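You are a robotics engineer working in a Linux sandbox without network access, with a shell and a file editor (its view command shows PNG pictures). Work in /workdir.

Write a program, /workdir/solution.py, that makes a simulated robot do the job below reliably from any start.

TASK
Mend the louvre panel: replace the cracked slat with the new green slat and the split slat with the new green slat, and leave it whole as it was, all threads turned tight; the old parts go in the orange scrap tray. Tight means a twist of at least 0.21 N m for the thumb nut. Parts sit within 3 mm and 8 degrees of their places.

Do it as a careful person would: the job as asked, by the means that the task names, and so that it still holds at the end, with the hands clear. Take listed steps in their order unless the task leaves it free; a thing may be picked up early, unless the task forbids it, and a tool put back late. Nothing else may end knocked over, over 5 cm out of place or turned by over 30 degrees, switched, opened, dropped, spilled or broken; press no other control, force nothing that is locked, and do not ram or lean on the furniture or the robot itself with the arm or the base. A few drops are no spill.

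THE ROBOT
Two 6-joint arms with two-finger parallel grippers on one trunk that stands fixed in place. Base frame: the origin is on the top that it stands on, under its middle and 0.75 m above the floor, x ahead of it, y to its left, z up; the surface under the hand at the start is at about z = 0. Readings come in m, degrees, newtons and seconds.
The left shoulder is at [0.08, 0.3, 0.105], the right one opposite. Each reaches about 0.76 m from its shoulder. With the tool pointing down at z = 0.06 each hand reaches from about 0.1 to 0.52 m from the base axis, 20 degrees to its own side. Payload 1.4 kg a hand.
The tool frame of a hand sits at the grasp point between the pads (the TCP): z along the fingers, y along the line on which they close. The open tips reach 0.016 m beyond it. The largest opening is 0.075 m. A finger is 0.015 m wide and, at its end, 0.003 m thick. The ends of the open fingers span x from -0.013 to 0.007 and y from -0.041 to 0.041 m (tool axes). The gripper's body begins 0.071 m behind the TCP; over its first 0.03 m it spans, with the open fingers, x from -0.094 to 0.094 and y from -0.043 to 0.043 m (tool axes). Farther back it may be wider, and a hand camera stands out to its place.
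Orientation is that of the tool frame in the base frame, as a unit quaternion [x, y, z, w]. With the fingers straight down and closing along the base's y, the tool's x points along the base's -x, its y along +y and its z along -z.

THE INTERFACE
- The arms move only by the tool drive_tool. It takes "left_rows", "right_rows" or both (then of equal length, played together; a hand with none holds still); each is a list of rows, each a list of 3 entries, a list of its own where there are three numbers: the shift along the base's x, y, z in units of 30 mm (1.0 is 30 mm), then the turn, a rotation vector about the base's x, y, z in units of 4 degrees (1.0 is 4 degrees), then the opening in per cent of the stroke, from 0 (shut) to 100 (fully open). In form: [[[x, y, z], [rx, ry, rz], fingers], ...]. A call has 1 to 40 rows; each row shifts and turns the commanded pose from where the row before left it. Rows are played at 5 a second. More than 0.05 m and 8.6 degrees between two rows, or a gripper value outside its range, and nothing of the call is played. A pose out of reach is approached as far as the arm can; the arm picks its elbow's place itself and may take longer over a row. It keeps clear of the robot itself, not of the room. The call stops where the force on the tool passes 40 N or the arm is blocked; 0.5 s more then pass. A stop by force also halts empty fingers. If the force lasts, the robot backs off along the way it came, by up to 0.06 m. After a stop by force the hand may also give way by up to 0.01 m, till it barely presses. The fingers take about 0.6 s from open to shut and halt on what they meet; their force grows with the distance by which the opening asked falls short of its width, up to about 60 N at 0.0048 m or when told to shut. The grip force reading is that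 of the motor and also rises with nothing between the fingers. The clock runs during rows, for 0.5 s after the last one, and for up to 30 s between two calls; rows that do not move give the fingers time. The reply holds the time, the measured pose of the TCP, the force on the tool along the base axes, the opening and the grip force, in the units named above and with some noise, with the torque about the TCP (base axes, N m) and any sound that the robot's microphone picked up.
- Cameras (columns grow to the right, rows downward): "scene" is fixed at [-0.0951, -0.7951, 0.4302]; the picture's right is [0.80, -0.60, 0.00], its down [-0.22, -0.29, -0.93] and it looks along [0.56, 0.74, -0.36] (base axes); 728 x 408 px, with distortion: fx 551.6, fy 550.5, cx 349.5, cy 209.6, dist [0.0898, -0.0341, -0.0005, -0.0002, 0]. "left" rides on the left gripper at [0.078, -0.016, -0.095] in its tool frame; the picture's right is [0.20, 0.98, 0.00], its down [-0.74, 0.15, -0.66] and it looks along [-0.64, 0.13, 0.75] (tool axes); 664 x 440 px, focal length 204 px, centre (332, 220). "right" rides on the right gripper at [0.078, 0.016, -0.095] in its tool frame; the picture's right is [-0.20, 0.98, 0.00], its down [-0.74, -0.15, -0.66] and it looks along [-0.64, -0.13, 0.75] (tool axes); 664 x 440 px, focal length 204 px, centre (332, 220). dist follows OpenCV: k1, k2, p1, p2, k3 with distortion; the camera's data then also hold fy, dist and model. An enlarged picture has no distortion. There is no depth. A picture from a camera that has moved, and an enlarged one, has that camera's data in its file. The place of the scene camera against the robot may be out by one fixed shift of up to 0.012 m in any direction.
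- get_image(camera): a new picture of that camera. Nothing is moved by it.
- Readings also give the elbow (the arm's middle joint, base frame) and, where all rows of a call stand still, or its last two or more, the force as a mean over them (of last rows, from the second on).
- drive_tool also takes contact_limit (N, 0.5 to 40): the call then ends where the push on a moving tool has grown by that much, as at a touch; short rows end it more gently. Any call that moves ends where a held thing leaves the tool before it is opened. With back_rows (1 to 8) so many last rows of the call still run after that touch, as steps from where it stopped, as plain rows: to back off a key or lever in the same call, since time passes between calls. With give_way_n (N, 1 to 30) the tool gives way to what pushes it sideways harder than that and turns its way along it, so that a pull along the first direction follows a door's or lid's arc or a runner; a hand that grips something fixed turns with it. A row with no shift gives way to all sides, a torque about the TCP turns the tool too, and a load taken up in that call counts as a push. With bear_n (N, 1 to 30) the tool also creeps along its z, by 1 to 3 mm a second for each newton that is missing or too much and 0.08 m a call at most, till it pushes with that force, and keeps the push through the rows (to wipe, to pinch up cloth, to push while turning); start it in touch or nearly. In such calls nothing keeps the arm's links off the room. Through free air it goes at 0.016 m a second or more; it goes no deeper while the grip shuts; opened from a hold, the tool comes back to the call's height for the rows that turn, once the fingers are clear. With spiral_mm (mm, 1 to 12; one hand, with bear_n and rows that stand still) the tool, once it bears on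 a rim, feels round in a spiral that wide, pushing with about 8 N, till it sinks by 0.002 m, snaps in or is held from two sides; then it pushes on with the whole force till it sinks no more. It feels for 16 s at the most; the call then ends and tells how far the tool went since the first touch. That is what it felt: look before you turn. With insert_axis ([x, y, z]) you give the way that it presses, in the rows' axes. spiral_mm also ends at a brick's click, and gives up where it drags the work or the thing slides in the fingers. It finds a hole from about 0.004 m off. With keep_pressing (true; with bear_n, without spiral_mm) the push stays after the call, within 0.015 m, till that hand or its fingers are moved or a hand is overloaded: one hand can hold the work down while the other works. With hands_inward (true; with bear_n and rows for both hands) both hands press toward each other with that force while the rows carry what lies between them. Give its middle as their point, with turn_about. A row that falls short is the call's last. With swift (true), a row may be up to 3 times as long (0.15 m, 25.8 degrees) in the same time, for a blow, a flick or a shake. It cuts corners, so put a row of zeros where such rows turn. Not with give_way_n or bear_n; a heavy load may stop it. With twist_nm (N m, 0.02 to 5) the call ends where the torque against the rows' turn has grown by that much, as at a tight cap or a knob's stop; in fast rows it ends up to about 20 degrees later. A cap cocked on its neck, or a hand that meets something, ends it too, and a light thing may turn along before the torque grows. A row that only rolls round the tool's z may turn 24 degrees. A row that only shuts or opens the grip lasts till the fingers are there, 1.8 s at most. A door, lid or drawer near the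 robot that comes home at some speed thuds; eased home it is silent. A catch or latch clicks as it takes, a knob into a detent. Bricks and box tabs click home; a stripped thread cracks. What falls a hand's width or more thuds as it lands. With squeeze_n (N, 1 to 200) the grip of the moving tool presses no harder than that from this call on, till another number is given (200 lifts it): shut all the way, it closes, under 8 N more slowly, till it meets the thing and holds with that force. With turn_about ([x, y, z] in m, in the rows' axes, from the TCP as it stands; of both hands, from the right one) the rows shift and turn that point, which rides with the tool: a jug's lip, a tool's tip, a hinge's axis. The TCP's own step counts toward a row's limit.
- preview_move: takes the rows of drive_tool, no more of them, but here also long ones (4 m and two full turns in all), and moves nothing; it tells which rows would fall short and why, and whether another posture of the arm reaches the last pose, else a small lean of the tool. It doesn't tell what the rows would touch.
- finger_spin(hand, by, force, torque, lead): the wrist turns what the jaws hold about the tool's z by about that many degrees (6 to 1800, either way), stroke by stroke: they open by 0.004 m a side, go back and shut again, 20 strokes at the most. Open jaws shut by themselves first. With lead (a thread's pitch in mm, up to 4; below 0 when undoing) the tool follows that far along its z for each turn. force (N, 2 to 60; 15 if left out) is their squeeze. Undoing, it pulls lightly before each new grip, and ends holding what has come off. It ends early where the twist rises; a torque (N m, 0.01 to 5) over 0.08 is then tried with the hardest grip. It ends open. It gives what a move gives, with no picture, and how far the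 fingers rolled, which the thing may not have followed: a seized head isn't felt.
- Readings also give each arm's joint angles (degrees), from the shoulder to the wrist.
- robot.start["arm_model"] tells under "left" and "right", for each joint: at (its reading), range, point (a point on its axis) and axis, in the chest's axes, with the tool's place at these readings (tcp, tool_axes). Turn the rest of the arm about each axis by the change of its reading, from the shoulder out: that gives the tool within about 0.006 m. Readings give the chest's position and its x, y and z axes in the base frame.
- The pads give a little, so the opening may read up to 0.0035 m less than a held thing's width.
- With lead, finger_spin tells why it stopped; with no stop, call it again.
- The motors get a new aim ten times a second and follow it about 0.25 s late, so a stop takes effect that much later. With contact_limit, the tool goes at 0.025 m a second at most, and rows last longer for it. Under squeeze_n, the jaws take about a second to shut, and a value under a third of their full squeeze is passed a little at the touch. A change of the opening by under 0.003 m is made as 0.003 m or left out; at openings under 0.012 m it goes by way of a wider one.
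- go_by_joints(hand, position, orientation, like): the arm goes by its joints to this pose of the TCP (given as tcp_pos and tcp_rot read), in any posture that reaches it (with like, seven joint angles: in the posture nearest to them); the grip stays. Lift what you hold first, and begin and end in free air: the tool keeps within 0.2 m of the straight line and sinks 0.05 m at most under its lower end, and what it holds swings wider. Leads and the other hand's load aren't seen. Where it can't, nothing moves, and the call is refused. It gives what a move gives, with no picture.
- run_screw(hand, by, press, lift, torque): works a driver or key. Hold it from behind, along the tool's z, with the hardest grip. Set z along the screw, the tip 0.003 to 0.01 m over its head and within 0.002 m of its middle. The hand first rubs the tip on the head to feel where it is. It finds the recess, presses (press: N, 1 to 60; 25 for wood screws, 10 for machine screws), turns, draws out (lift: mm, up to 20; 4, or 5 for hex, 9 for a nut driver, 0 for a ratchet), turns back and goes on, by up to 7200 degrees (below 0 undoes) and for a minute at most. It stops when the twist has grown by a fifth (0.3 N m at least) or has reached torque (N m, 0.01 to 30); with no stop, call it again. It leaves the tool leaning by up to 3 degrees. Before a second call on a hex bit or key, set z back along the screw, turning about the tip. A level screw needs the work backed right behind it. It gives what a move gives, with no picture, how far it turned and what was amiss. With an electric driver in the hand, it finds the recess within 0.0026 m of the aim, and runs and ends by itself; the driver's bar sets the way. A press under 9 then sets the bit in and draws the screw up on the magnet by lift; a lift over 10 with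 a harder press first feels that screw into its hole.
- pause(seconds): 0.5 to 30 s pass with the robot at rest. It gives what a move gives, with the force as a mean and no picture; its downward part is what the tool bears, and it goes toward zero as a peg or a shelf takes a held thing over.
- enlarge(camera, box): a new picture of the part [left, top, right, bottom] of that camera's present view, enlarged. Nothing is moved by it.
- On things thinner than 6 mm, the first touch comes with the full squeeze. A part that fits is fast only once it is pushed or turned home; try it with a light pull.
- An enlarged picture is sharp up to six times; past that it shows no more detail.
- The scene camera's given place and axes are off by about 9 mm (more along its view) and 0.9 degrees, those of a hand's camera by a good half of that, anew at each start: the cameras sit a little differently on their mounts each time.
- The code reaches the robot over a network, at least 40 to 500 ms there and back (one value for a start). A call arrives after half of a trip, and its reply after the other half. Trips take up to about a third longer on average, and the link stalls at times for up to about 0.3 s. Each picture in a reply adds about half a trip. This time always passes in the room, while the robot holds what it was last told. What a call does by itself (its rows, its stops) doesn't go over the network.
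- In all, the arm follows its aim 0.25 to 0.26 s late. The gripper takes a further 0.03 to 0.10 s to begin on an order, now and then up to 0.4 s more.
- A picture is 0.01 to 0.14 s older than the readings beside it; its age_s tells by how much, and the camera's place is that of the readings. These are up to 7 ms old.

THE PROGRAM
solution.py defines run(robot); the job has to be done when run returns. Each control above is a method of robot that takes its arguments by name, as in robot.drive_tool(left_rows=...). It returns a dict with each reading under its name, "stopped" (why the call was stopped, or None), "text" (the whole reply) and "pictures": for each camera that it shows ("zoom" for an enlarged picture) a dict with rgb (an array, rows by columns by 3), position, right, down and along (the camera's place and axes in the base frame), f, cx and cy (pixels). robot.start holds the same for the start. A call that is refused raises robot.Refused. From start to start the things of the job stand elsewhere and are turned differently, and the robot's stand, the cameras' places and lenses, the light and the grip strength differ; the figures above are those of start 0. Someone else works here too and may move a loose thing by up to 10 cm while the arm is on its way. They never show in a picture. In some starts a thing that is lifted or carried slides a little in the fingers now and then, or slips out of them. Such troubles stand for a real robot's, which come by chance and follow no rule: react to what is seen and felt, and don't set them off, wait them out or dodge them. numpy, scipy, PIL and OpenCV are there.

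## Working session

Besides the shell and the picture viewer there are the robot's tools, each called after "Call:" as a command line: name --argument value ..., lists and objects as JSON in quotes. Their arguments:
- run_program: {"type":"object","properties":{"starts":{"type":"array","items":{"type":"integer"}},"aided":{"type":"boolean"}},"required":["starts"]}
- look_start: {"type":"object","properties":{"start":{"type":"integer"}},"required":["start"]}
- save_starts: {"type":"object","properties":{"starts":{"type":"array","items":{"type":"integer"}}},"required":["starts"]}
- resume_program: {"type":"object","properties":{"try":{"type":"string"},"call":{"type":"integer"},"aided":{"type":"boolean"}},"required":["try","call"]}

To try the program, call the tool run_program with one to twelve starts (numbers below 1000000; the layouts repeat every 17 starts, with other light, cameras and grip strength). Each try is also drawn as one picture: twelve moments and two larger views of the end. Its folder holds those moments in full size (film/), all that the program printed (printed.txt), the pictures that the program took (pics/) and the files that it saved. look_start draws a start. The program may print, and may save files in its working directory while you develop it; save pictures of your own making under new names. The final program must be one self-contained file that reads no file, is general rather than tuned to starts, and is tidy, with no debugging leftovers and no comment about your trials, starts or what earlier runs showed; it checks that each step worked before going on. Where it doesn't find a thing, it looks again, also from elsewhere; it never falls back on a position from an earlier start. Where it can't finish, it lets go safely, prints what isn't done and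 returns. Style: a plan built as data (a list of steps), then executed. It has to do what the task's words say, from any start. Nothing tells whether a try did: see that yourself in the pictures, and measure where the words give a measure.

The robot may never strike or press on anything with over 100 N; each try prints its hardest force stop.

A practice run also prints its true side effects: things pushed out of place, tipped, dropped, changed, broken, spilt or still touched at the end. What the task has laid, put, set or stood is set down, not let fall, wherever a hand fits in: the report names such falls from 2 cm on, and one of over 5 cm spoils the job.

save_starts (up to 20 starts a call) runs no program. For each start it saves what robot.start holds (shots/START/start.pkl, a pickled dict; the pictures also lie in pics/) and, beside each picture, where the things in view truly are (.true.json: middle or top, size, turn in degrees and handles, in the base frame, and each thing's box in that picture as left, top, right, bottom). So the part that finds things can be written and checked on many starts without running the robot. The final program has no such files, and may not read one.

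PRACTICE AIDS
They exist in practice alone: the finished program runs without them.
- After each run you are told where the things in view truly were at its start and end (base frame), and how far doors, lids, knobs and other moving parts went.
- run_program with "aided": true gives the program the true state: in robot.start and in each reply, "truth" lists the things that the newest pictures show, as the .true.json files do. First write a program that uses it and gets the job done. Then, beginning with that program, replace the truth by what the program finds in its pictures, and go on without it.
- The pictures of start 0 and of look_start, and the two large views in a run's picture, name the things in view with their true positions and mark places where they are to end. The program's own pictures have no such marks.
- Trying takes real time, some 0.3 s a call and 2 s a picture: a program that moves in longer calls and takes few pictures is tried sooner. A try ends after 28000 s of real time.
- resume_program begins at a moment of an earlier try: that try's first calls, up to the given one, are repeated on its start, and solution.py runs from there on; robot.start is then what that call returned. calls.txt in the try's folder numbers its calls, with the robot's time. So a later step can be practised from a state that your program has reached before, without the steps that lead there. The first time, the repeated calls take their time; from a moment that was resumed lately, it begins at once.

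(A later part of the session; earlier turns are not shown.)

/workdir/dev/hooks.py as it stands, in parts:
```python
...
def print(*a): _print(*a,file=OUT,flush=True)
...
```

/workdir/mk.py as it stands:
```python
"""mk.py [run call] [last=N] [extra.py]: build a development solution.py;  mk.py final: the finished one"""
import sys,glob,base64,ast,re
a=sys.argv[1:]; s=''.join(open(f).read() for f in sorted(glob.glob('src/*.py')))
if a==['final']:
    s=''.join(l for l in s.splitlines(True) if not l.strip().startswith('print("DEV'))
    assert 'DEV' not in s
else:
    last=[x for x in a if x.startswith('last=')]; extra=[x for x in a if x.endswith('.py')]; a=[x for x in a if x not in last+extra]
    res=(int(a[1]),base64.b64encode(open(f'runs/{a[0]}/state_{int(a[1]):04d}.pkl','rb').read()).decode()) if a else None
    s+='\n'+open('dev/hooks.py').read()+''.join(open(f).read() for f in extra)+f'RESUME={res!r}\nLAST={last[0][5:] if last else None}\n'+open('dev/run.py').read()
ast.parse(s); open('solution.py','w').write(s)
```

```bash
cd /workdir && python3 mk.py && cat dev/hooks.py dev/run.py | head -120
```

```text
import pickle, time
np.set_printoptions(precision=4,suppress=True,linewidth=170)
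DEV={'n':0,'truth':None,'calls':0}
LOG=open('log.txt','w'); OUT=open('out.txt','w'); _print=print
def print(*a): _print(*a,file=OUT,flush=True)
class Spy:
    def __init__(s,robot):
        s._r=robot; s.start=dict(robot.start); s.start['pictures']={**{k:dict(position=[0,0,0],right=[1,0,0],down=[0,1,0],along=[0,0,1]) for k in('left','right')},**s.start.get('pictures',{})}; DEV['last']=s.start; DEV['clock']=s.start['clock']; s.Refused=robot.Refused; DEV['truth']=robot.start.get('truth')
    def __getattr__(s,k):
        f=getattr(s._r,k)
        def g(**a):
            r=f(**a); DEV['calls']+=1
            if r.get('truth'): DEV['truth']=r['truth']
            if 'clock' in r: DEV['clock']=r['clock']
            skip=('left_','right_','clock','chest','taken','right joints','left joints')
            ls=[l for l in r['text'].split('\n') if not l.startswith(skip) and 'f, cx and cy' not in l and l.strip()]
            ls=[l.replace('the force on the tool changed by as much as was asked; the commanded pose now lies on the row\'s line, as far along as the tool got','TOUCH') for l in ls]
            if k=='drive_tool':
                sd='right' if 'right_rows' in a else 'left'
                LOG.write('#%d t=%.1f %s n=%d %s pos %s F %s T %s open %.1f grip %.0f %s\n'%(DEV['calls'],r['clock'],sd,len(a[sd+'_rows']),{x:y for x,y in a.items() if 'rows' not in x},np.round(np.array(r[sd+'_tcp_pos'])*1000,1),r[sd+'_ft_force'],r[sd+'_torque'],r[sd+'_opening']*1000,r[sd+'_grasp_force'],' | '.join(ls))); LOG.flush()
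            if ls: print('   #%d %s %s'%(DEV['calls'],k,' | '.join(ls)[:500]))
            if k in('get_image','enlarge'): DEV['rgb']=list(r['pictures'].values())[0]['rgb']
            DEV['last']=r
            return r
        return g
_vinit=View.__init__
def _vi(self,picture,arm):
    _vinit(self,picture,arm); self.n=DEV['calls']; self.truth=DEV['truth']
    d=dict(png=cv2.imencode('.png',np.asarray(picture['rgb'])[...,::-1])[1].tobytes(),pic={k:v for k,v in picture.items() if k!='rgb'},side=arm.side,joints=arm.joints,opening=arm.opening,errors=arm.errors,mount=arm.mount,given=arm.given_mount,base=arm.base,truth=DEV['truth'],held=arm.held,in_hand=arm.in_hand,pose=dict(DEV['job'].room.pose),seated=set(DEV['job'].room.seated))
    d['astray']=dict(DEV['job'].room.astray); pickle.dump(d,open('v%04d.pkl'%self.n,'wb'))
View.__init__=_vi
def fmt(T):
    t=to_twist(T); return '[%.1f %.1f %.1f | %.2f %.2f %.2f]'%(*(t[:3]*1000),*np.degrees(t[3:]))
def fmt6(t): return '[%.1f %.1f %.1f | %.2f %.2f %.2f]'%(*(t[:3]*1000),*np.degrees(t[3:]))
def truth(name):
    return [(t['centre'],t['yaw'],t['tilt']) for t in (DEV['truth'] or []) if name in t['name'] and 'centre' in t]
def overlay(view,solids,pose,others=(),sc=2):
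    im=cv2.resize(np.uint8(view.image),None,fx=sc,fy=sc,interpolation=cv2.INTER_CUBIC)
    _,px,_,g=model_edges(view,solids,others,pose)
    for (u,v),s in zip(px*sc,g): cv2.circle(im,(int(u),int(v)),1,(255,255,255) if s else (255,0,255),-1)
    return im
_fit=fit
def fit(views,solids,guess,spread,others=(),*a,**k):
    pose,share=_fit(views,solids,guess,spread,others,*a,**k)
    if DEV.get('quiet'): return pose,share
    print('   fit',[v.n for v in views],len(solids),fmt(pose),'moved',fmt(inv(guess)@pose),'%.2f'%share)
    for v in views:
        DEV['n']+=1
        cv2.imwrite('f%04d_%03d.jpg'%(v.n,DEV['n']),overlay(v,solids,pose,others)[...,::-1],[1,85])
    return pose,share
_seek=seek
def seek(views,solids,tell,guesses,spread,others):
    DEV['quiet']=True; pose,share,sup=_seek(views,solids,tell,guesses,spread,others); DEV['quiet']=False
    pickle.dump(([v.n for v in views],[s.__dict__ for s in solids],tell.__name__,guesses,spread,[s.__dict__ for s in others],pose),open('s%04d.pkl'%views[-1].n,'wb'))
    for v in views:
        DEV['n']+=1
        cv2.imwrite('f%04d_%03d_seek.jpg'%(v.n,DEV['n']),overlay(v,solids,pose,others)[...,::-1],[1,85])
    return pose,share,sup
import base64,traceback
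KEEP=('errors','mount','given_mount','fingers','base')
def _dump(job,k):
    st={'step':k,'job':{n:v for n,v in job.__dict__.items() if n not in('right','left','room','obstacles')},'room':{n:v for n,v in job.room.__dict__.items() if n not in('right','left')},
        'arms':{s:{n:v for n,v in getattr(job,s).__dict__.items() if n in KEEP} for s in('right','left')}}
    pickle.dump(st,open('state_%04d.pkl'%DEV['calls'],'wb'))
def _trace(cls,*names):
    for n in names:
        def w(self,*a,_f=getattr(cls,n),_n=n,**k):
            print('>',_n,*[x.side if isinstance(x,Arm) else x for x in a if isinstance(x,(Arm,str)) or isinstance(x,tuple) and isinstance(x[0],str)],'#%d'%DEV['calls'])
            r=_f(self,*a,**k)
            if _n=='choose_grip': print('  grip',r and (fmt(r[0].tool@DOWN),r[0].gap,r[1]),'part',fmt(self.room.pose[a[1]]))
            if _n=='locate': print('  located',a[0],a[0] in self.pose and fmt(self.pose[a[0]]),'in frame',a[0] in self.pose and fmt(inv(self.pose[FRAME])@self.pose[a[0]]),truth(a[0][0])[:0])
            return r
        setattr(cls,n,w)
_trace(Job,'choose_grip','pick_up','look_for','take_out','shift_fallen','push_clear','put_away','put_in','lay_down','unscrew'); _trace(Room,'locate','find')
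def run(robot):
    robot=Spy(robot); job=Job(robot); first=0; t0=time.time(); DEV['job']=job
    if RESUME:
        DEV['calls']=RESUME[0]; st=pickle.loads(base64.b64decode(RESUME[1])); first=st['step']; job.__dict__.update(st['job']); job.room.__dict__.update(st['room'])
        for s in st['arms']: getattr(job,s).__dict__.update(st['arms'][s])
    for k,(name,step,*args) in list(enumerate(PLAN))[first:LAST]:
        _dump(job,k); DEV['step']=k; print('=== step %d %s: call %d, clock %.0f, real %.0f'%(k,name,DEV['calls'],DEV['clock'],time.time()-t0))
        for attempt in range(ATTEMPTS):
            try:
                if attempt or job.room.astray: job.take_stock(); _dump(job,k)
                step(job,*args); break
            except (Failed,robot.Refused) as e:
                print('TROUBLE',e,'#%d'%DEV['calls']); _print(k,str(e)[:60],DEV['calls'])
        else:
            print('FAILED'); _print('FAILED',name); job.give_up(); return
    _dump(job,k+1); print('=== end: call %d, clock %.0f, real %.0f'%(DEV['calls'],DEV['clock'],time.time()-t0))
    print({k:fmt(v) for k,v in job.room.pose.items()})
```

Call:
run_program --starts '[34,37,47,7,41,20,33,50,52,56,59,62]' --aided true

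```text
start 34: the program ran to its end; ended at 2054 s after 1064 calls; force stops 0; side effects: none; picture: runs/023_start34/film.png
truly, at the start (base frame, m): green louvre frame middle [0.359, -0.162, 0.025], turned -83.0 degrees; green slat middle [0.342, -0.063, 0.021], turned -83.0 degrees; green slat middle [0.333, 0.21, 0.03], turned -104.0 degrees; green slat middle [0.352, -0.143, 0.021], turned -83.0 degrees; green slat middle [0.356, -0.182, 0.021], turned -83.0 degrees; green slat middle [0.318, 0.15, 0.03], turned -104.0 degrees; green slat middle [0.366, -0.262, 0.021], turned -83.0 degrees; cover strip middle [0.265, -0.173, 0.032], turned -83.0 degrees; cover strip middle [0.443, -0.152, 0.032], turned -83.0 degrees; thumb nut middle [0.265, -0.173, 0.044], turned -83.0 degrees; thumb nut middle [0.443, -0.152, 0.044], turned -83.0 degrees; cracked slat middle [0.347, -0.103, 0.021], turned -83.0 degrees; split slat middle [0.361, -0.222, 0.021], turned -83.0 degrees; orange scrap tray top [0.326, 0.365, 0.004], turned -92.0 degrees; orange scrap tray middle [0.326, 0.365, 0.015], turned -92.0 degrees; slat rest middle [0.326, 0.18, 0.012], turned -104.0 degrees
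truly, at the end (base frame, m): green louvre frame middle [0.36, -0.16, 0.025], turned -84.0 degrees; green slat middle [0.344, -0.062, 0.021], turned -84.0 degrees; green slat middle [0.361, -0.221, 0.021], turned -84.0 degrees; green slat middle [0.353, -0.14, 0.021], turned -84.0 degrees; green slat middle [0.357, -0.181, 0.021], turned -84.0 degrees; green slat middle [0.349, -0.101, 0.021], turned -84.0 degrees; green slat middle [0.366, -0.26, 0.021], turned -84.0 degrees; cover strip middle [0.265, -0.17, 0.032], turned -84.0 degrees; cover strip middle [0.445, -0.152, 0.032], turned -84.0 degrees; thumb nut middle [0.265, -0.171, 0.044], turned 74.0 degrees; thumb nut middle [0.444, -0.151, 0.044], turned 75.0 degrees; cracked slat middle [0.326, 0.402, 0.012], turned -92.0 degrees; split slat middle [0.325, 0.344, 0.012], turned -92.0 degrees; orange scrap tray top [0.325, 0.369, 0.004], turned -92.0 degrees; orange scrap tray middle [0.325, 0.369, 0.015], turned -92.0 degrees; desk fan speed dial middle [0.467, 0.553, 0.047], turned to 0.0 degrees (shut 0.0, open 120.0)
truly, parts that move: desk fan speed dial turns from 0 (shut) to 120 (open) degrees: 0 at the start, 0 to 0 on the way, 0 at the end; mosquito heater switch turns from -7 (shut) to 7 (open) degrees: -7 at the start, -7 to -7 on the way, -7 at the end

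start 37: the program ran to its end; ended at 1806 s after 1074 calls; force stops 0; side effects: none; picture: runs/023_start37/film.png
truly, at the start (base frame, m): green louvre frame middle [0.358, -0.164, 0.025], turned -92.0 degrees; green slat middle [0.357, -0.064, 0.021], turned -92.0 degrees; green slat middle [0.322, 0.238, 0.03], turned -94.0 degrees; green slat middle [0.354, -0.144, 0.021], turned -92.0 degrees; green slat middle [0.352, -0.183, 0.021], turned -92.0 degrees; green slat middle [0.318, 0.176, 0.03], turned -94.0 degrees; green slat middle [0.349, -0.263, 0.021], turned -92.0 degrees; cover strip middle [0.263, -0.16, 0.032], turned -92.0 degrees; cover strip middle [0.443, -0.167, 0.032], turned -92.0 degrees; thumb nut middle [0.263, -0.16, 0.044], turned -92.0 degrees; thumb nut middle [0.443, -0.167, 0.044], turned -92.0 degrees; cracked slat middle [0.355, -0.104, 0.021], turned -92.0 degrees; split slat middle [0.35, -0.223, 0.021], turned -92.0 degrees; orange scrap tray top [0.32, 0.37, 0.004], turned -90.0 degrees; orange scrap tray middle [0.32, 0.37, 0.015], turned -90.0 degrees; slat rest middle [0.32, 0.207, 0.012], turned -94.0 degrees
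truly, at the end (base frame, m): green louvre frame middle [0.361, -0.16, 0.025], turned -94.0 degrees; green slat middle [0.363, -0.06, 0.021], turned -94.0 degrees; green slat middle [0.352, -0.219, 0.021], turned -94.0 degrees; green slat middle [0.357, -0.139, 0.021], turned -94.0 degrees; green slat middle [0.355, -0.18, 0.021], turned -94.0 degrees; green slat middle [0.361, -0.1, 0.021], turned -94.0 degrees; green slat middle [0.349, -0.259, 0.021], turned -94.0 degrees; cover strip middle [0.266, -0.153, 0.032], turned -94.0 degrees; cover strip middle [0.446, -0.165, 0.032], turned -94.0 degrees; thumb nut middle [0.266, -0.153, 0.044], turned 57.0 degrees; thumb nut middle [0.446, -0.166, 0.044], turned 55.0 degrees; cracked slat middle [0.321, 0.409, 0.012], turned -92.0 degrees; split slat middle [0.319, 0.353, 0.012], turned -92.0 degrees; orange scrap tray top [0.32, 0.379, 0.004], turned -90.0 degrees; orange scrap tray middle [0.32, 0.379, 0.015], turned -90.0 degrees; slat rest middle [0.32, 0.207, 0.012], turned -94.0 degrees
truly, parts that move: mosquito heater switch turns from -7 (shut) to 7 (open) degrees: -7 at the start, -7 to -7 on the way, -7 at the end; desk fan speed dial turns from 0 (shut) to 120 (open) degrees: 0 at the start, 0 to 0 on the way, 0 at the end

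start 47: the program ran to its end; ended at 1641 s after 991 calls; force stops 0; side effects: none; picture: runs/023_start47/film.png
truly, at the start (base frame, m): green louvre frame middle [0.306, -0.168, 0.025], turned -103.0 degrees; green slat middle [0.324, -0.07, 0.021], turned -103.0 degrees; green slat middle [0.269, 0.233, 0.03], turned -96.0 degrees; green slat middle [0.306, -0.148, 0.021], turned -103.0 degrees; green slat middle [0.296, -0.187, 0.021], turned -103.0 degrees; green slat middle [0.262, 0.171, 0.03], turned -96.0 degrees; green slat middle [0.278, -0.264, 0.021], turned -103.0 degrees; cover strip middle [0.213, -0.146, 0.032], turned -103.0 degrees; cover strip middle [0.389, -0.188, 0.032], turned -103.0 degrees; thumb nut middle [0.213, -0.146, 0.044], turned -103.0 degrees; thumb nut middle [0.389, -0.188, 0.044], turned -103.0 degrees; cracked slat middle [0.315, -0.109, 0.021], turned -103.0 degrees; split slat middle [0.287, -0.225, 0.021], turned -103.0 degrees; orange scrap tray top [0.27, 0.37, 0.004], turned -90.0 degrees; louvre leaflet middle [0.57, -0.285, 0.133], turned -90.0 degrees; orange scrap tray middle [0.27, 0.37, 0.015], turned -90.0 degrees
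truly, at the end (base frame, m): green louvre frame middle [0.306, -0.164, 0.025], turned -104.0 degrees; green slat middle [0.325, -0.066, 0.021], turned -104.0 degrees; green slat middle [0.286, -0.221, 0.021], turned -104.0 degrees; green slat middle [0.305, -0.144, 0.021], turned -104.0 degrees; green slat middle [0.296, -0.183, 0.021], turned -104.0 degrees; green slat middle [0.315, -0.105, 0.021], turned -104.0 degrees; green slat middle [0.277, -0.261, 0.021], turned -104.0 degrees; cover strip middle [0.213, -0.142, 0.032], turned -104.0 degrees; cover strip middle [0.388, -0.184, 0.032], turned -104.0 degrees; thumb nut middle [0.213, -0.142, 0.044], turned 46.0 degrees; thumb nut middle [0.388, -0.184, 0.044], turned 36.0 degrees; cracked slat middle [0.269, 0.405, 0.012], turned -89.0 degrees; split slat middle [0.27, 0.346, 0.012], turned -89.0 degrees; orange scrap tray top [0.27, 0.371, 0.004], turned -90.0 degrees; orange scrap tray middle [0.27, 0.371, 0.015], turned -90.0 degrees; desk fan speed dial middle [0.417, 0.553, 0.047], turned to 0.0 degrees (shut 0.0, open 120.0)
truly, parts that move: desk fan speed dial turns from 0 (shut) to 120 (open) degrees: 0 at the start, 0 to 0 on the way, 0 at the end; mosquito heater switch turns from -7 (shut) to 7 (open) degrees: -7 at the start, -7 to -7 on the way, -7 at the end

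start 7: the program ran to its end; ended at 1575 s after 1040 calls; force stops 0; side effects: none; picture: runs/023_start7/film.png
truly, at the start (base frame, m): green louvre frame middle [0.338, -0.171, 0.025], turned -102.0 degrees; green slat middle [0.354, -0.072, 0.021], turned -102.0 degrees; green slat middle [0.328, 0.243, 0.03], turned -89.0 degrees; green slat middle [0.337, -0.15, 0.021], turned -102.0 degrees; green slat middle [0.329, -0.189, 0.021], turned -102.0 degrees; green slat middle [0.329, 0.181, 0.03], turned -89.0 degrees; green slat middle [0.312, -0.268, 0.021], turned -102.0 degrees; cover strip middle [0.245, -0.151, 0.032], turned -102.0 degrees; cover strip middle [0.421, -0.189, 0.032], turned -102.0 degrees; thumb nut middle [0.245, -0.151, 0.044], turned -102.0 degrees; thumb nut middle [0.421, -0.189, 0.044], turned -102.0 degrees; cracked slat middle [0.346, -0.111, 0.021], turned -102.0 degrees; split slat middle [0.32, -0.229, 0.021], turned -102.0 degrees; orange scrap tray top [0.332, 0.37, 0.004], turned -90.0 degrees; orange scrap tray middle [0.332, 0.37, 0.015], turned -90.0 degrees; slat rest middle [0.328, 0.212, 0.012], turned -89.0 degrees
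truly, at the end (base frame, m): green louvre frame middle [0.338, -0.172, 0.025], turned -103.0 degrees; green slat middle [0.356, -0.073, 0.021], turned -103.0 degrees; green slat middle [0.319, -0.229, 0.021], turned -103.0 degrees; green slat middle [0.337, -0.151, 0.021], turned -103.0 degrees; green slat middle [0.328, -0.19, 0.021], turned -103.0 degrees; green slat middle [0.347, -0.112, 0.021], turned -103.0 degrees; green slat middle [0.31, -0.268, 0.021], turned -103.0 degrees; cover strip middle [0.245, -0.15, 0.032], turned -103.0 degrees; cover strip middle [0.421, -0.191, 0.032], turned -103.0 degrees; thumb nut middle [0.245, -0.15, 0.044], turned 42.0 degrees; thumb nut middle [0.421, -0.191, 0.044], turned 18.0 degrees; cracked slat middle [0.335, 0.403, 0.012], turned -92.0 degrees; split slat middle [0.332, 0.348, 0.012], turned -92.0 degrees; orange scrap tray top [0.332, 0.375, 0.004], turned -90.0 degrees; orange scrap tray middle [0.332, 0.375, 0.015], turned -90.0 degrees; slat rest middle [0.328, 0.212, 0.012], turned -89.0 degrees
truly, parts that move: mosquito heater switch turns from -7 (shut) to 7 (open) degrees: -7 at the start, -7 to -7 on the way, -7 at the end; desk fan speed dial turns from 0 (shut) to 120 (open) degrees: 0 at the start, 0 to 0 on the way, 0 at the end
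5 a nut slipped out of the fingers 226

start 41: the program ran to its end; ended at 1449 s after 1010 calls; force stops 0; side effects: none; picture: runs/023_start41/film.png
truly, at the start (base frame, m): green louvre frame middle [0.338, -0.171, 0.025], turned -102.0 degrees; green slat middle [0.354, -0.072, 0.021], turned -102.0 degrees; green slat middle [0.328, 0.243, 0.03], turned -89.0 degrees; green slat middle [0.337, -0.15, 0.021], turned -102.0 degrees; green slat middle [0.329, -0.189, 0.021], turned -102.0 degrees; green slat middle [0.329, 0.181, 0.03], turned -89.0 degrees; green slat middle [0.312, -0.268, 0.021], turned -102.0 degrees; cover strip middle [0.245, -0.151, 0.032], turned -102.0 degrees; cover strip middle [0.421, -0.189, 0.032], turned -102.0 degrees; thumb nut middle [0.245, -0.151, 0.044], turned -102.0 degrees; thumb nut middle [0.421, -0.189, 0.044], turned -102.0 degrees; cracked slat middle [0.346, -0.111, 0.021], turned -102.0 degrees; split slat middle [0.32, -0.229, 0.021], turned -102.0 degrees; orange scrap tray top [0.332, 0.37, 0.004], turned -90.0 degrees; orange scrap tray middle [0.332, 0.37, 0.015], turned -90.0 degrees; slat rest middle [0.328, 0.212, 0.012], turned -89.0 degrees
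truly, at the end (base frame, m): green louvre frame middle [0.337, -0.169, 0.025], turned -103.0 degrees; green slat middle [0.354, -0.07, 0.021], turned -103.0 degrees; green slat middle [0.319, -0.226, 0.021], turned -103.0 degrees; green slat middle [0.337, -0.148, 0.021], turned -103.0 degrees; green slat middle [0.328, -0.187, 0.021], turned -103.0 degrees; green slat middle [0.345, -0.109, 0.021], turned -103.0 degrees; green slat middle [0.31, -0.265, 0.021], turned -103.0 degrees; cover strip middle [0.244, -0.148, 0.032], turned -103.0 degrees; cover strip middle [0.42, -0.187, 0.032], turned -103.0 degrees; thumb nut middle [0.244, -0.148, 0.044], turned 43.0 degrees; thumb nut middle [0.419, -0.187, 0.044], turned 39.0 degrees; cracked slat middle [0.334, 0.407, 0.012], turned -88.0 degrees; split slat middle [0.334, 0.343, 0.012], turned -92.0 degrees; orange scrap tray top [0.332, 0.374, 0.004], turned -91.0 degrees; orange scrap tray middle [0.332, 0.374, 0.015], turned -91.0 degrees; slat rest middle [0.328, 0.212, 0.012], turned -89.0 degrees
truly, parts that move: mosquito heater switch turns from -7 (shut) to 7 (open) degrees: -7 at the start, -7 to -7 on the way, -7 at the end; desk fan speed dial turns from 0 (shut) to 120 (open) degrees: 0 at the start, 0 to 0 on the way, 0 at the end

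start 20: the program ran to its end; ended at 1631 s after 980 calls; force stops 0; side effects: none; picture: runs/023_start20/film.png
truly, at the start (base frame, m): green louvre frame middle [0.358, -0.164, 0.025], turned -92.0 degrees; green slat middle [0.357, -0.064, 0.021], turned -92.0 degrees; green slat middle [0.322, 0.238, 0.03], turned -94.0 degrees; green slat middle [0.354, -0.144, 0.021], turned -92.0 degrees; green slat middle [0.352, -0.183, 0.021], turned -92.0 degrees; green slat middle [0.318, 0.176, 0.03], turned -94.0 degrees; green slat middle [0.349, -0.263, 0.021], turned -92.0 degrees; cover strip middle [0.263, -0.16, 0.032], turned -92.0 degrees; cover strip middle [0.443, -0.167, 0.032], turned -92.0 degrees; thumb nut middle [0.263, -0.16, 0.044], turned -92.0 degrees; thumb nut middle [0.443, -0.167, 0.044], turned -92.0 degrees; cracked slat middle [0.355, -0.104, 0.021], turned -92.0 degrees; split slat middle [0.35, -0.223, 0.021], turned -92.0 degrees; orange scrap tray top [0.32, 0.37, 0.004], turned -90.0 degrees; orange scrap tray middle [0.32, 0.37, 0.015], turned -90.0 degrees; slat rest middle [0.32, 0.207, 0.012], turned -94.0 degrees
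truly, at the end (base frame, m): green louvre frame middle [0.359, -0.16, 0.025], turned -94.0 degrees; green slat middle [0.361, -0.06, 0.021], turned -94.0 degrees; green slat middle [0.349, -0.219, 0.021], turned -95.0 degrees; green slat middle [0.355, -0.139, 0.021], turned -94.0 degrees; green slat middle [0.353, -0.18, 0.021], turned -94.0 degrees; green slat middle [0.358, -0.1, 0.021], turned -95.0 degrees; green slat middle [0.346, -0.259, 0.021], turned -94.0 degrees; cover strip middle [0.264, -0.152, 0.032], turned -95.0 degrees; cover strip middle [0.444, -0.167, 0.032], turned -94.0 degrees; thumb nut middle [0.264, -0.153, 0.044], turned 59.0 degrees; thumb nut middle [0.444, -0.167, 0.044], turned 54.0 degrees; cracked slat middle [0.323, 0.401, 0.012], turned -88.0 degrees; split slat middle [0.323, 0.337, 0.012], turned -90.0 degrees; orange scrap tray top [0.32, 0.371, 0.004], turned -90.0 degrees; orange scrap tray middle [0.32, 0.371, 0.015], turned -90.0 degrees; slat rest middle [0.32, 0.207, 0.012], turned -94.0 degrees
truly, parts that move: mosquito heater switch turns from -7 (shut) to 7 (open) degrees: -7 at the start, -7 to -7 on the way, -7 at the end; desk fan speed dial turns from 0 (shut) to 120 (open) degrees: 0 at the start, 0 to 0 on the way, 0 at the end

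start 33: the program ran to its end; ended at 1586 s after 1007 calls; force stops 0; side effects: none; picture: runs/023_start33/film.png
truly, at the start (base frame, m): green louvre frame middle [0.339, -0.185, 0.025], turned -95.0 degrees; green slat middle [0.343, -0.085, 0.021], turned -95.0 degrees; green slat middle [0.313, 0.2, 0.03], turned -91.0 degrees; green slat middle [0.336, -0.165, 0.021], turned -95.0 degrees; green slat middle [0.332, -0.205, 0.021], turned -95.0 degrees; green slat middle [0.311, 0.138, 0.03], turned -91.0 degrees; green slat middle [0.325, -0.284, 0.021], turned -95.0 degrees; cover strip middle [0.244, -0.177, 0.032], turned -95.0 degrees; cover strip middle [0.424, -0.193, 0.032], turned -95.0 degrees; thumb nut middle [0.244, -0.177, 0.044], turned -95.0 degrees; thumb nut middle [0.424, -0.193, 0.044], turned -95.0 degrees; cracked slat middle [0.339, -0.125, 0.021], turned -95.0 degrees; split slat middle [0.329, -0.244, 0.021], turned -95.0 degrees; orange scrap tray top [0.331, 0.352, 0.004], turned -90.0 degrees; orange scrap tray middle [0.331, 0.352, 0.015], turned -90.0 degrees; slat rest middle [0.312, 0.169, 0.012], turned -91.0 degrees
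truly, at the end (base frame, m): green louvre frame middle [0.336, -0.187, 0.025], turned -95.0 degrees; green slat middle [0.34, -0.087, 0.021], turned -95.0 degrees; green slat middle [0.326, -0.246, 0.021], turned -95.0 degrees; green slat middle [0.332, -0.167, 0.021], turned -95.0 degrees; green slat middle [0.328, -0.207, 0.021], turned -95.0 degrees; green slat middle [0.336, -0.127, 0.021], turned -95.0 degrees; green slat middle [0.322, -0.286, 0.021], turned -95.0 degrees; cover strip middle [0.241, -0.179, 0.032], turned -95.0 degrees; cover strip middle [0.42, -0.195, 0.032], turned -95.0 degrees; thumb nut middle [0.241, -0.179, 0.044], turned 57.0 degrees; thumb nut middle [0.42, -0.195, 0.044], turned 56.0 degrees; cracked slat middle [0.332, 0.387, 0.012], turned -91.0 degrees; split slat middle [0.33, 0.328, 0.012], turned -91.0 degrees; orange scrap tray top [0.33, 0.357, 0.004], turned -91.0 degrees; orange scrap tray middle [0.33, 0.357, 0.015], turned -91.0 degrees; slat rest middle [0.312, 0.169, 0.012], turned -91.0 degrees
truly, parts that move: desk fan speed dial turns from 0 (shut) to 120 (open) degrees: 0 at the start, 0 to 0 on the way, 0 at the end; mosquito heater switch turns from -7 (shut) to 7 (open) degrees: -7 at the start, -7 to -7 on the way, -7 at the end

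start 50: the program ran to its end; ended at 1519 s after 1034 calls; force stops 0; side effects: none; picture: runs/023_start50/film.png
truly, at the start (base frame, m): green louvre frame middle [0.339, -0.185, 0.025], turned -95.0 degrees; green slat middle [0.343, -0.085, 0.021], turned -95.0 degrees; green slat middle [0.313, 0.2, 0.03], turned -91.0 degrees; green slat middle [0.336, -0.165, 0.021], turned -95.0 degrees; green slat middle [0.332, -0.205, 0.021], turned -95.0 degrees; green slat middle [0.311, 0.138, 0.03], turned -91.0 degrees; green slat middle [0.325, -0.284, 0.021], turned -95.0 degrees; cover strip middle [0.244, -0.177, 0.032], turned -95.0 degrees; cover strip middle [0.424, -0.193, 0.032], turned -95.0 degrees; thumb nut middle [0.244, -0.177, 0.044], turned -95.0 degrees; thumb nut middle [0.424, -0.193, 0.044], turned -95.0 degrees; cracked slat middle [0.339, -0.125, 0.021], turned -95.0 degrees; split slat middle [0.329, -0.244, 0.021], turned -95.0 degrees; orange scrap tray top [0.331, 0.352, 0.004], turned -90.0 degrees; orange scrap tray middle [0.331, 0.352, 0.015], turned -90.0 degrees; slat rest middle [0.312, 0.169, 0.012], turned -91.0 degrees
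truly, at the end (base frame, m): green louvre frame middle [0.337, -0.172, 0.025], turned -93.0 degrees; green slat middle [0.338, -0.071, 0.021], turned -93.0 degrees; green slat middle [0.327, -0.231, 0.021], turned -93.0 degrees; green slat middle [0.333, -0.151, 0.021], turned -93.0 degrees; green slat middle [0.331, -0.191, 0.021], turned -93.0 degrees; green slat middle [0.334, -0.111, 0.021], turned -93.0 degrees; green slat middle [0.326, -0.271, 0.021], turned -93.0 degrees; cover strip middle [0.242, -0.165, 0.032], turned -93.0 degrees; cover strip middle [0.422, -0.176, 0.032], turned -93.0 degrees; thumb nut middle [0.242, -0.166, 0.044], turned 53.0 degrees; thumb nut middle [0.421, -0.176, 0.044], turned 58.0 degrees; cracked slat middle [0.334, 0.384, 0.012], turned -91.0 degrees; split slat middle [0.33, 0.326, 0.012], turned -91.0 degrees; orange scrap tray top [0.33, 0.355, 0.004], turned -90.0 degrees; orange scrap tray middle [0.33, 0.355, 0.015], turned -90.0 degrees; slat rest middle [0.312, 0.169, 0.012], turned -91.0 degrees
truly, parts that move: desk fan speed dial turns from 0 (shut) to 120 (open) degrees: 0 at the start, 0 to 0 on the way, 0 at the end; mosquito heater switch turns from -7 (shut) to 7 (open) degrees: -7 at the start, -7 to -7 on the way, -7 at the end

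start 52: the program ran to its end; ended at 1621 s after 1033 calls; force stops 0; side effects: none; picture: runs/023_start52/film.png
truly, at the start (base frame, m): green louvre frame middle [0.373, -0.184, 0.025], turned -91.0 degrees; green slat middle [0.368, -0.084, 0.021], turned -91.0 degrees; green slat middle [0.33, 0.204, 0.03], turned -77.0 degrees; green slat middle [0.367, -0.164, 0.021], turned -91.0 degrees; green slat middle [0.367, -0.204, 0.021], turned -91.0 degrees; green slat middle [0.344, 0.144, 0.03], turned -77.0 degrees; green slat middle [0.366, -0.284, 0.021], turned -91.0 degrees; cover strip middle [0.277, -0.183, 0.032], turned -91.0 degrees; cover strip middle [0.457, -0.185, 0.032], turned -91.0 degrees; thumb nut middle [0.277, -0.183, 0.044], turned -91.0 degrees; thumb nut middle [0.457, -0.185, 0.044], turned -91.0 degrees; cracked slat middle [0.368, -0.124, 0.021], turned -91.0 degrees; split slat middle [0.366, -0.244, 0.021], turned -91.0 degrees; orange scrap tray top [0.329, 0.368, 0.004], turned -88.0 degrees; orange scrap tray middle [0.329, 0.368, 0.015], turned -88.0 degrees; slat rest middle [0.337, 0.174, 0.012], turned -77.0 degrees
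truly, at the end (base frame, m): green louvre frame middle [0.372, -0.184, 0.025], turned -92.0 degrees; green slat middle [0.369, -0.084, 0.021], turned -92.0 degrees; green slat middle [0.364, -0.244, 0.021], turned -92.0 degrees; green slat middle [0.367, -0.163, 0.021], turned -92.0 degrees; green slat middle [0.365, -0.203, 0.021], turned -92.0 degrees; green slat middle [0.368, -0.124, 0.021], turned -92.0 degrees; green slat middle [0.364, -0.283, 0.021], turned -92.0 degrees; cover strip middle [0.277, -0.181, 0.032], turned -92.0 degrees; cover strip middle [0.457, -0.186, 0.032], turned -92.0 degrees; thumb nut middle [0.276, -0.181, 0.044], turned 61.0 degrees; thumb nut middle [0.456, -0.186, 0.044], turned 57.0 degrees; cracked slat middle [0.328, 0.405, 0.012], turned -88.0 degrees; split slat middle [0.331, 0.343, 0.012], turned -87.0 degrees; orange scrap tray top [0.329, 0.372, 0.004], turned -88.0 degrees; orange scrap tray middle [0.329, 0.372, 0.015], turned -88.0 degrees; desk fan speed dial middle [0.467, 0.553, 0.047], turned to 0.0 degrees (shut 0.0, open 120.0)
truly, parts that move: desk fan speed dial turns from 0 (shut) to 120 (open) degrees: 0 at the start, 0 to 0 on the way, 0 at the end; mosquito heater switch turns from -7 (shut) to 7 (open) degrees: -7 at the start, -7 to -7 on the way, -7 at the end
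15 the fingers did not get hold of a nut 741

start 56: the program ran to its end; ended at 1781 s after 967 calls; force stops 0; side effects: none; picture: runs/023_start56/film.png
truly, at the start (base frame, m): green louvre frame middle [0.33, -0.169, 0.025], turned -99.0 degrees; green slat middle [0.341, -0.07, 0.021], turned -99.0 degrees; green slat middle [0.33, 0.225, 0.03], turned -91.0 degrees; green slat middle [0.328, -0.149, 0.021], turned -99.0 degrees; green slat middle [0.321, -0.188, 0.021], turned -99.0 degrees; green slat middle [0.329, 0.163, 0.03], turned -91.0 degrees; green slat middle [0.308, -0.267, 0.021], turned -99.0 degrees; cover strip middle [0.236, -0.154, 0.032], turned -99.0 degrees; cover strip middle [0.413, -0.183, 0.032], turned -99.0 degrees; thumb nut middle [0.236, -0.154, 0.044], turned -99.0 degrees; thumb nut middle [0.413, -0.183, 0.044], turned -99.0 degrees; cracked slat middle [0.334, -0.109, 0.021], turned -99.0 degrees; split slat middle [0.315, -0.228, 0.021], turned -99.0 degrees; orange scrap tray top [0.333, 0.362, 0.004], turned -88.0 degrees; orange scrap tray middle [0.333, 0.362, 0.015], turned -88.0 degrees; slat rest middle [0.33, 0.194, 0.012], turned -91.0 degrees
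truly, at the end (base frame, m): green louvre frame middle [0.33, -0.167, 0.025], turned -100.0 degrees; green slat middle [0.342, -0.068, 0.021], turned -100.0 degrees; green slat middle [0.314, -0.225, 0.021], turned -100.0 degrees; green slat middle [0.328, -0.146, 0.021], turned -100.0 degrees; green slat middle [0.321, -0.186, 0.021], turned -100.0 degrees; green slat middle [0.336, -0.107, 0.021], turned -100.0 degrees; green slat middle [0.307, -0.265, 0.021], turned -100.0 degrees; cover strip middle [0.236, -0.15, 0.032], turned -100.0 degrees; cover strip middle [0.414, -0.181, 0.032], turned -100.0 degrees; thumb nut middle [0.236, -0.151, 0.044], turned 50.0 degrees; thumb nut middle [0.413, -0.182, 0.044], turned 44.0 degrees; cracked slat middle [0.334, 0.395, 0.012], turned -87.0 degrees; split slat middle [0.336, 0.338, 0.012], turned -87.0 degrees; orange scrap tray top [0.333, 0.366, 0.004], turned -88.0 degrees; orange scrap tray middle [0.333, 0.366, 0.015], turned -88.0 degrees; desk fan speed dial middle [0.467, 0.553, 0.047], turned to 0.0 degrees (shut 0.0, open 120.0)
truly, parts that move: desk fan speed dial turns from 0 (shut) to 120 (open) degrees: 0 at the start, 0 to 0 on the way, 0 at the end; mosquito heater switch turns from -7 (shut) to 7 (open) degrees: -7 at the start, -7 to -7 on the way, -7 at the end

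start 59: the program ran to its end; ended at 1567 s after 1009 calls; force stops 0; side effects: none; picture: runs/023_start59/film.png
truly, at the start (base frame, m): green louvre frame middle [0.337, -0.188, 0.025], turned -92.0 degrees; green slat middle [0.335, -0.087, 0.021], turned -92.0 degrees; green slat middle [0.335, 0.232, 0.03], turned -88.0 degrees; green slat middle [0.332, -0.167, 0.021], turned -92.0 degrees; green slat middle [0.331, -0.207, 0.021], turned -92.0 degrees; green slat middle [0.337, 0.17, 0.03], turned -88.0 degrees; green slat middle [0.327, -0.287, 0.021], turned -92.0 degrees; cover strip middle [0.242, -0.184, 0.032], turned -92.0 degrees; cover strip middle [0.421, -0.191, 0.032], turned -92.0 degrees; thumb nut middle [0.242, -0.184, 0.044], turned -92.0 degrees; thumb nut middle [0.421, -0.191, 0.044], turned -92.0 degrees; cracked slat middle [0.334, -0.127, 0.021], turned -92.0 degrees; split slat middle [0.329, -0.247, 0.021], turned -92.0 degrees; orange scrap tray top [0.32, 0.37, 0.004], turned -90.0 degrees; orange scrap tray middle [0.32, 0.37, 0.015], turned -90.0 degrees; slat rest middle [0.336, 0.201, 0.012], turned -88.0 degrees
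truly, at the end (base frame, m): green louvre frame middle [0.333, -0.189, 0.025], turned -93.0 degrees; green slat middle [0.333, -0.089, 0.021], turned -93.0 degrees; green slat middle [0.325, -0.249, 0.021], turned -93.0 degrees; green slat middle [0.329, -0.168, 0.021], turned -93.0 degrees; green slat middle [0.327, -0.208, 0.021], turned -93.0 degrees; green slat middle [0.331, -0.129, 0.021], turned -93.0 degrees; green slat middle [0.323, -0.288, 0.021], turned -93.0 degrees; cover strip middle [0.237, -0.183, 0.032], turned -93.0 degrees; cover strip middle [0.418, -0.194, 0.032], turned -93.0 degrees; thumb nut middle [0.238, -0.184, 0.044], turned 59.0 degrees; thumb nut middle [0.417, -0.193, 0.044], turned 62.0 degrees; cracked slat middle [0.321, 0.4, 0.012], turned -91.0 degrees; split slat middle [0.32, 0.348, 0.012], turned -91.0 degrees; orange scrap tray top [0.32, 0.371, 0.004], turned -90.0 degrees; orange scrap tray middle [0.32, 0.371, 0.015], turned -90.0 degrees; slat rest middle [0.336, 0.201, 0.012], turned -88.0 degrees
truly, parts that move: mosquito heater switch turns from -7 (shut) to 7 (open) degrees: -7 at the start, -7 to -7 on the way, -7 at the end; desk fan speed dial turns from 0 (shut) to 120 (open) degrees: 0 at the start, 0 to 0 on the way, 0 at the end

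start 62: the program ran to its end; ended at 1703 s after 1181 calls; force stops 0; side effects: none; picture: runs/023_start62/film.png
truly, at the start (base frame, m): green louvre frame middle [0.357, -0.17, 0.025], turned -97.0 degrees; green slat middle [0.364, -0.071, 0.021], turned -97.0 degrees; green slat middle [0.346, 0.207, 0.03], turned -93.0 degrees; green slat middle [0.354, -0.15, 0.021], turned -97.0 degrees; green slat middle [0.35, -0.19, 0.021], turned -97.0 degrees; green slat middle [0.343, 0.146, 0.03], turned -93.0 degrees; green slat middle [0.34, -0.269, 0.021], turned -97.0 degrees; cover strip middle [0.263, -0.159, 0.032], turned -97.0 degrees; cover strip middle [0.441, -0.181, 0.032], turned -97.0 degrees; thumb nut middle [0.263, -0.159, 0.044], turned -97.0 degrees; thumb nut middle [0.441, -0.181, 0.044], turned -97.0 degrees; cracked slat middle [0.359, -0.11, 0.021], turned -97.0 degrees; split slat middle [0.345, -0.229, 0.021], turned -97.0 degrees; orange scrap tray top [0.323, 0.36, 0.004], turned -86.0 degrees; orange scrap tray middle [0.323, 0.36, 0.015], turned -86.0 degrees; slat rest middle [0.344, 0.177, 0.012], turned -93.0 degrees
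truly, at the end (base frame, m): green louvre frame middle [0.359, -0.166, 0.025], turned -98.0 degrees; green slat middle [0.367, -0.066, 0.021], turned -98.0 degrees; green slat middle [0.346, -0.224, 0.021], turned -98.0 degrees; green slat middle [0.355, -0.145, 0.021], turned -98.0 degrees; green slat middle [0.35, -0.184, 0.021], turned -98.0 degrees; green slat middle [0.361, -0.105, 0.021], turned -98.0 degrees; green slat middle [0.339, -0.264, 0.021], turned -98.0 degrees; cover strip middle [0.264, -0.153, 0.032], turned -98.0 degrees; cover strip middle [0.443, -0.177, 0.032], turned -98.0 degrees; thumb nut middle [0.264, -0.153, 0.044], turned 50.0 degrees; thumb nut middle [0.442, -0.177, 0.044], turned 56.0 degrees; cracked slat middle [0.325, 0.396, 0.012], turned -84.0 degrees; split slat middle [0.325, 0.337, 0.012], turned -86.0 degrees; orange scrap tray top [0.323, 0.364, 0.004], turned -86.0 degrees; orange scrap tray middle [0.323, 0.364, 0.015], turned -86.0 degrees; desk fan speed dial middle [0.467, 0.553, 0.047], turned to 0.0 degrees (shut 0.0, open 120.0)
truly, parts that move: desk fan speed dial turns from 0 (shut) to 120 (open) degrees: 0 at the start, 0 to 0 on the way, 0 at the end; mosquito heater switch turns from -7 (shut) to 7 (open) degrees: -7 at the start, -7 to -7 on the way, -7 at the end
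7 the right arm met something on its way 302
7 the right arm met something on its way 311
7 the right arm met something on its way 320
7 the right arm met something on its way 329
7 the right arm met something on its way 344
7 the right arm met something on its way 353
```

```bash
cd /workdir && for s in 34 37 47 7 41 20 33 50 52 56 59 62; do echo "== $s"; grep -E "^DEV (bear|tighten)|^=== step (4|5|16|18) " runs/023_start$s/out.txt | python3 -c "
import sys,re
o=[]
for l in sys.stdin:
    if l.startswith('==='): o.append('\n'+l[9:11]); continue
    n=re.findall(r'-?\d+\.?\d*',l.split('[(')[0])
    if 'bear' in l: o.append('b%s'%n[2])
    else: o.append('%s:%s/%.0f'%(n[0],n[6],float(n[3])))
print(' '.join(o))
"; done
```

```text
== 34

4  b3.3 b6.7 b12. 
5  b3.6 b4.1 b6. b9.3 
16 b3.7 b6.8 b7.4 126.2:0.11/4 124.6:0.08/3 122.8:0.16/4 121.1:0.19/4 118.8:0.17/3 117.3:0.17/3 115.8:0.28/4 113.6:0.24/4 111.4:0.23/5 110.0:0.31/3 108.0:0.31/3 106.1:0.3/4 104.5:0.38/4 102.7:0.42/3 
18 b5.2 b7.7 122.2:0.07/6 121.0:0.15/5 119.1:0.1/5 116.7:0.15/5 115.3:0.13/5 113.2:0.18/5 111.8:0.18/5 110.0:0.24/4 108.1:0.27/5 106.1:0.3/5 104.7:0.36/4 103.0:0.39/3
== 37

4  b4.9 b7.7 
5  b5. b7.3 
16 b4.9 b5.7 b7.9 122.8:0.06/5 121.4:0.15/4 120.1:0.12/4 117.6:0.18/4 116.1:0.17/4 113.8:0.17/4 112.4:0.24/4 110.6:0.24/5 108.8:0.3/4 106.9:0.35/5 105.4:0.34/5 103.2:0.27/5 101.4:0.34/4 99.8:0.4/6 
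18 b4.4 b7.9 124.1:0.12/6 122.4:0.16/7 120.5:0.13/7 118.8:0.18/5 116.9:0.18/6 115.4:0.18/6 113.7:0.4/6 111.8:0.32/7 110.3:0.3/7 108.2:0.38/6 106.5:0.35/8 104.6:0.41/6
== 47

4  b5. b9.3 
5  b4.6 b6.9 b9.3 
16 b1.9 b6.4 b6.8 b9.3 -38.2:0.04/9 -39.7:0.09/8 -41.6:0.09/8 -43.5:0.1/8 -45.4:0.13/7 -47.1:0.14/9 -49.1:0.2/8 -50.7:0.24/6 b4.5 b5.9 b8.2 132.9:0.12/7 132.0:0.22/4 130.1:0.3/5 128.5:0.21/6 126.6:0.23/4 124.9:0.35/5 123.3:0.4/4 
18 b4.4 b6.7 b9.6 121.2:0.08/8 119.6:0.22/7 117.8:0.19/9 116.1:0.17/10 114.1:0.24/8 112.0:0.18/9 110.2:0.23/10 108.8:0.22/10 106.6:0.29/9 105.0:0.32/10 103.4:0.36/12 101.6:0.39/12
== 7

4  b4.8 b9.3 
5  b1.8 b5.2 b7.9 
16 b2.9 b4.9 b7.4 123.1:0.17/5 121.4:0.16/4 119.4:0.15/5 117.9:0.18/5 116.2:0.17/5 114.0:0.23/6 112.6:0.25/4 110.7:0.28/5 108.8:0.34/3 106.8:0.3/5 105.2:0.35/6 103.4:0.38/6 101.9:0.48/5 
18 b4.6 b9.1 118.7:0.09/6 117.2:0.09/5 115.3:0.21/5 113.2:0.12/6 111.8:0.16/7 109.7:0.2/7 107.9:0.22/6 106.4:0.26/9 104.4:0.28/7 102.7:0.32/8 100.6:0.32/7 99.1:0.39/6 97.3:0.46/8
== 41

4  b5.8 b8.5 
5  b4.5 b6. b7.4 
16 b1.5 b5.1 b6.4 b8.7 -38.3:0.11/8 -40.0:0.13/6 -41.9:0.12/7 -43.8:0.15/7 -45.5:0.16/8 -47.4:0.23/7 -49.1:0.25/7 -51.0:0.25/7 b3.2 b7.1 133.5:0.11/3 132.4:0.23/4 130.9:0.29/5 129.1:0.34/5 127.3:0.33/2 125.4:0.38/2 123.8:0.39/2 
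18 b2.4 b8.1 118.6:0.11/5 116.7:0.1/7 114.8:0.1/6 113.2:0.14/7 111.6:0.18/6 109.8:0.22/7 107.6:0.22/6 106.2:0.25/8 104.4:0.27/7 102.7:0.32/7 100.6:0.31/7 99.0:0.34/8 96.9:0.41/7
== 20

4  b4.9 b8. 
5  b5. b6.7 b8.4 
16 b4.6 b6.6 b7.1 121.3:0.13/4 119.5:0.13/4 117.5:0.15/4 115.8:0.18/4 113.9:0.18/7 111.9:0.17/4 110.3:0.21/4 108.5:0.28/3 106.9:0.26/4 105.1:0.31/5 103.5:0.33/4 101.3:0.37/3 99.8:0.4/3 
18 b3.4 b7.9 123.4:0.06/6 122.1:0.13/6 120.1:0.15/6 118.2:0.14/6 116.5:0.2/4 114.7:0.29/4 113.1:0.31/4 111.4:0.29/4 109.2:0.25/6 107.4:0.33/6 105.6:0.52/6
== 33

4  b4.2 b7.8 
5  b3.4 b4.3 b8.8 
16 b4.4 b6.6 b6.8 b8.6 123.2:0.15/8 121.4:0.19/6 119.7:0.22/6 117.7:0.23/5 115.9:0.21/6 113.9:0.24/7 112.1:0.25/6 110.6:0.24/6 108.8:0.26/6 107.1:0.36/7 105.2:0.38/6 103.4:0.41/8 
18 b4.7 b6.8 b10.7 121.7:0.11/9 120.3:0.11/9 117.9:0.09/10 116.4:0.13/9 114.7:0.23/8 112.7:0.23/9 111.0:0.18/10 109.0:0.29/10 107.2:0.24/10 105.4:0.29/9 103.8:0.48/8
== 50

4  b3.6 b8.6 
5  b2. b5.8 b7.7 
16 b4.8 b5.5 b7.8 123.1:0.15/4 121.5:0.16/4 119.5:0.15/4 117.6:0.14/4 115.8:0.17/4 113.8:0.19/4 112.3:0.28/4 110.5:0.28/3 108.7:0.23/3 107.3:0.36/4 105.1:0.36/4 103.6:0.4/6 
18 b5.1 b9. 118.9:0.1/5 117.2:0.13/6 115.4:0.15/7 113.8:0.18/5 111.7:0.22/6 109.9:0.27/8 108.3:0.23/6 106.7:0.28/6 104.8:0.3/7 103.0:0.29/8 101.0:0.36/6 99.3:0.32/8 97.4:0.48/7
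== 52

4  b3.2 b6.9 b11.3 
5  b2.2 b5.6 b9.3 
16 b3.2 b5. b7.2 122.4:0.11/4 121.0:0.2/4 118.9:0.16/3 117.2:0.25/4 115.2:0.21/5 113.2:0.23/3 111.4:0.29/3 109.3:0.27/3 107.7:0.34/3 105.9:0.28/4 104.2:0.35/4 102.5:0.38/4 101.0:0.43/4 
18 b3.3 b7.6 124.3:0.1/5 122.7:0.2/5 120.5:0.15/6 119.1:0.17/6 117.8:0.24/5 115.6:0.24/6 114.0:0.22/6 112.1:0.24/6 110.5:0.31/6 108.2:0.38/4 106.7:0.34/7 105.1:0.39/6 103.0:0.33/8
== 56

4  b5.8 b6.8 b11.9 
5  b4.5 b6.9 b8.1 
16 b3.6 b5.7 b6.4 b8. 116.5:0.09/6 114.8:0.15/7 112.9:0.17/9 111.3:0.15/8 109.8:0.26/6 107.5:0.2/5 106.0:0.29/6 104.3:0.29/6 102.6:0.27/6 100.3:0.33/5 98.8:0.33/8 97.1:0.35/8 95.3:0.36/6 93.4:0.36/9 
18 b4.5 b6.9 b11.1 119.4:0.11/8 118.0:0.17/8 116.2:0.23/9 114.4:0.15/9 112.5:0.18/11 110.7:0.19/9 109.1:0.28/9 107.2:0.27/11 105.5:0.29/9 103.5:0.37/9 102.0:0.38/10
== 59

4  b4.6 b8.8 
5  b2.4 b4.5 b6. b8. 
16 b4.6 b6.7 b7.4 128.2:0.12/4 126.6:0.17/4 124.6:0.21/4 122.7:0.2/4 121.1:0.25/4 119.3:0.21/5 117.2:0.24/4 115.7:0.25/4 113.9:0.33/5 111.9:0.39/4 110.2:0.33/4 108.2:0.39/5 106.4:0.41/3 
18 b3.7 b8.4 122.6:0.09/6 121.0:0.17/5 119.2:0.13/7 117.3:0.11/7 115.5:0.17/7 113.8:0.2/8 112.4:0.29/7 110.1:0.31/4 108.8:0.35/6 106.8:0.37/6 104.8:0.37/6 103.3:0.4/7
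== 62

4  b3.4 b9.2 
5  b3.4 b5.8 b6.5 b9. 
16 b3.3 b5.4 b7.3 122.7:0.09/4 120.9:0.16/4 118.7:0.11/4 117.2:0.22/5 115.0:0.2/4 113.4:0.22/5 111.3:0.23/3 109.6:0.25/3 108.2:0.36/4 106.3:0.35/4 104.7:0.4/4 
18 b4.4 b7.7 121.2:0.11/4 119.8:0.2/4 118.3:0.2/5 116.3:0.2/4 114.4:0.11/5 113.0:0.24/6 110.8:0.25/7 109.1:0.28/7 107.3:0.29/7 105.9:0.31/8 103.6:0.34/6 102.0:0.36/7 100.3:0.4/8
```

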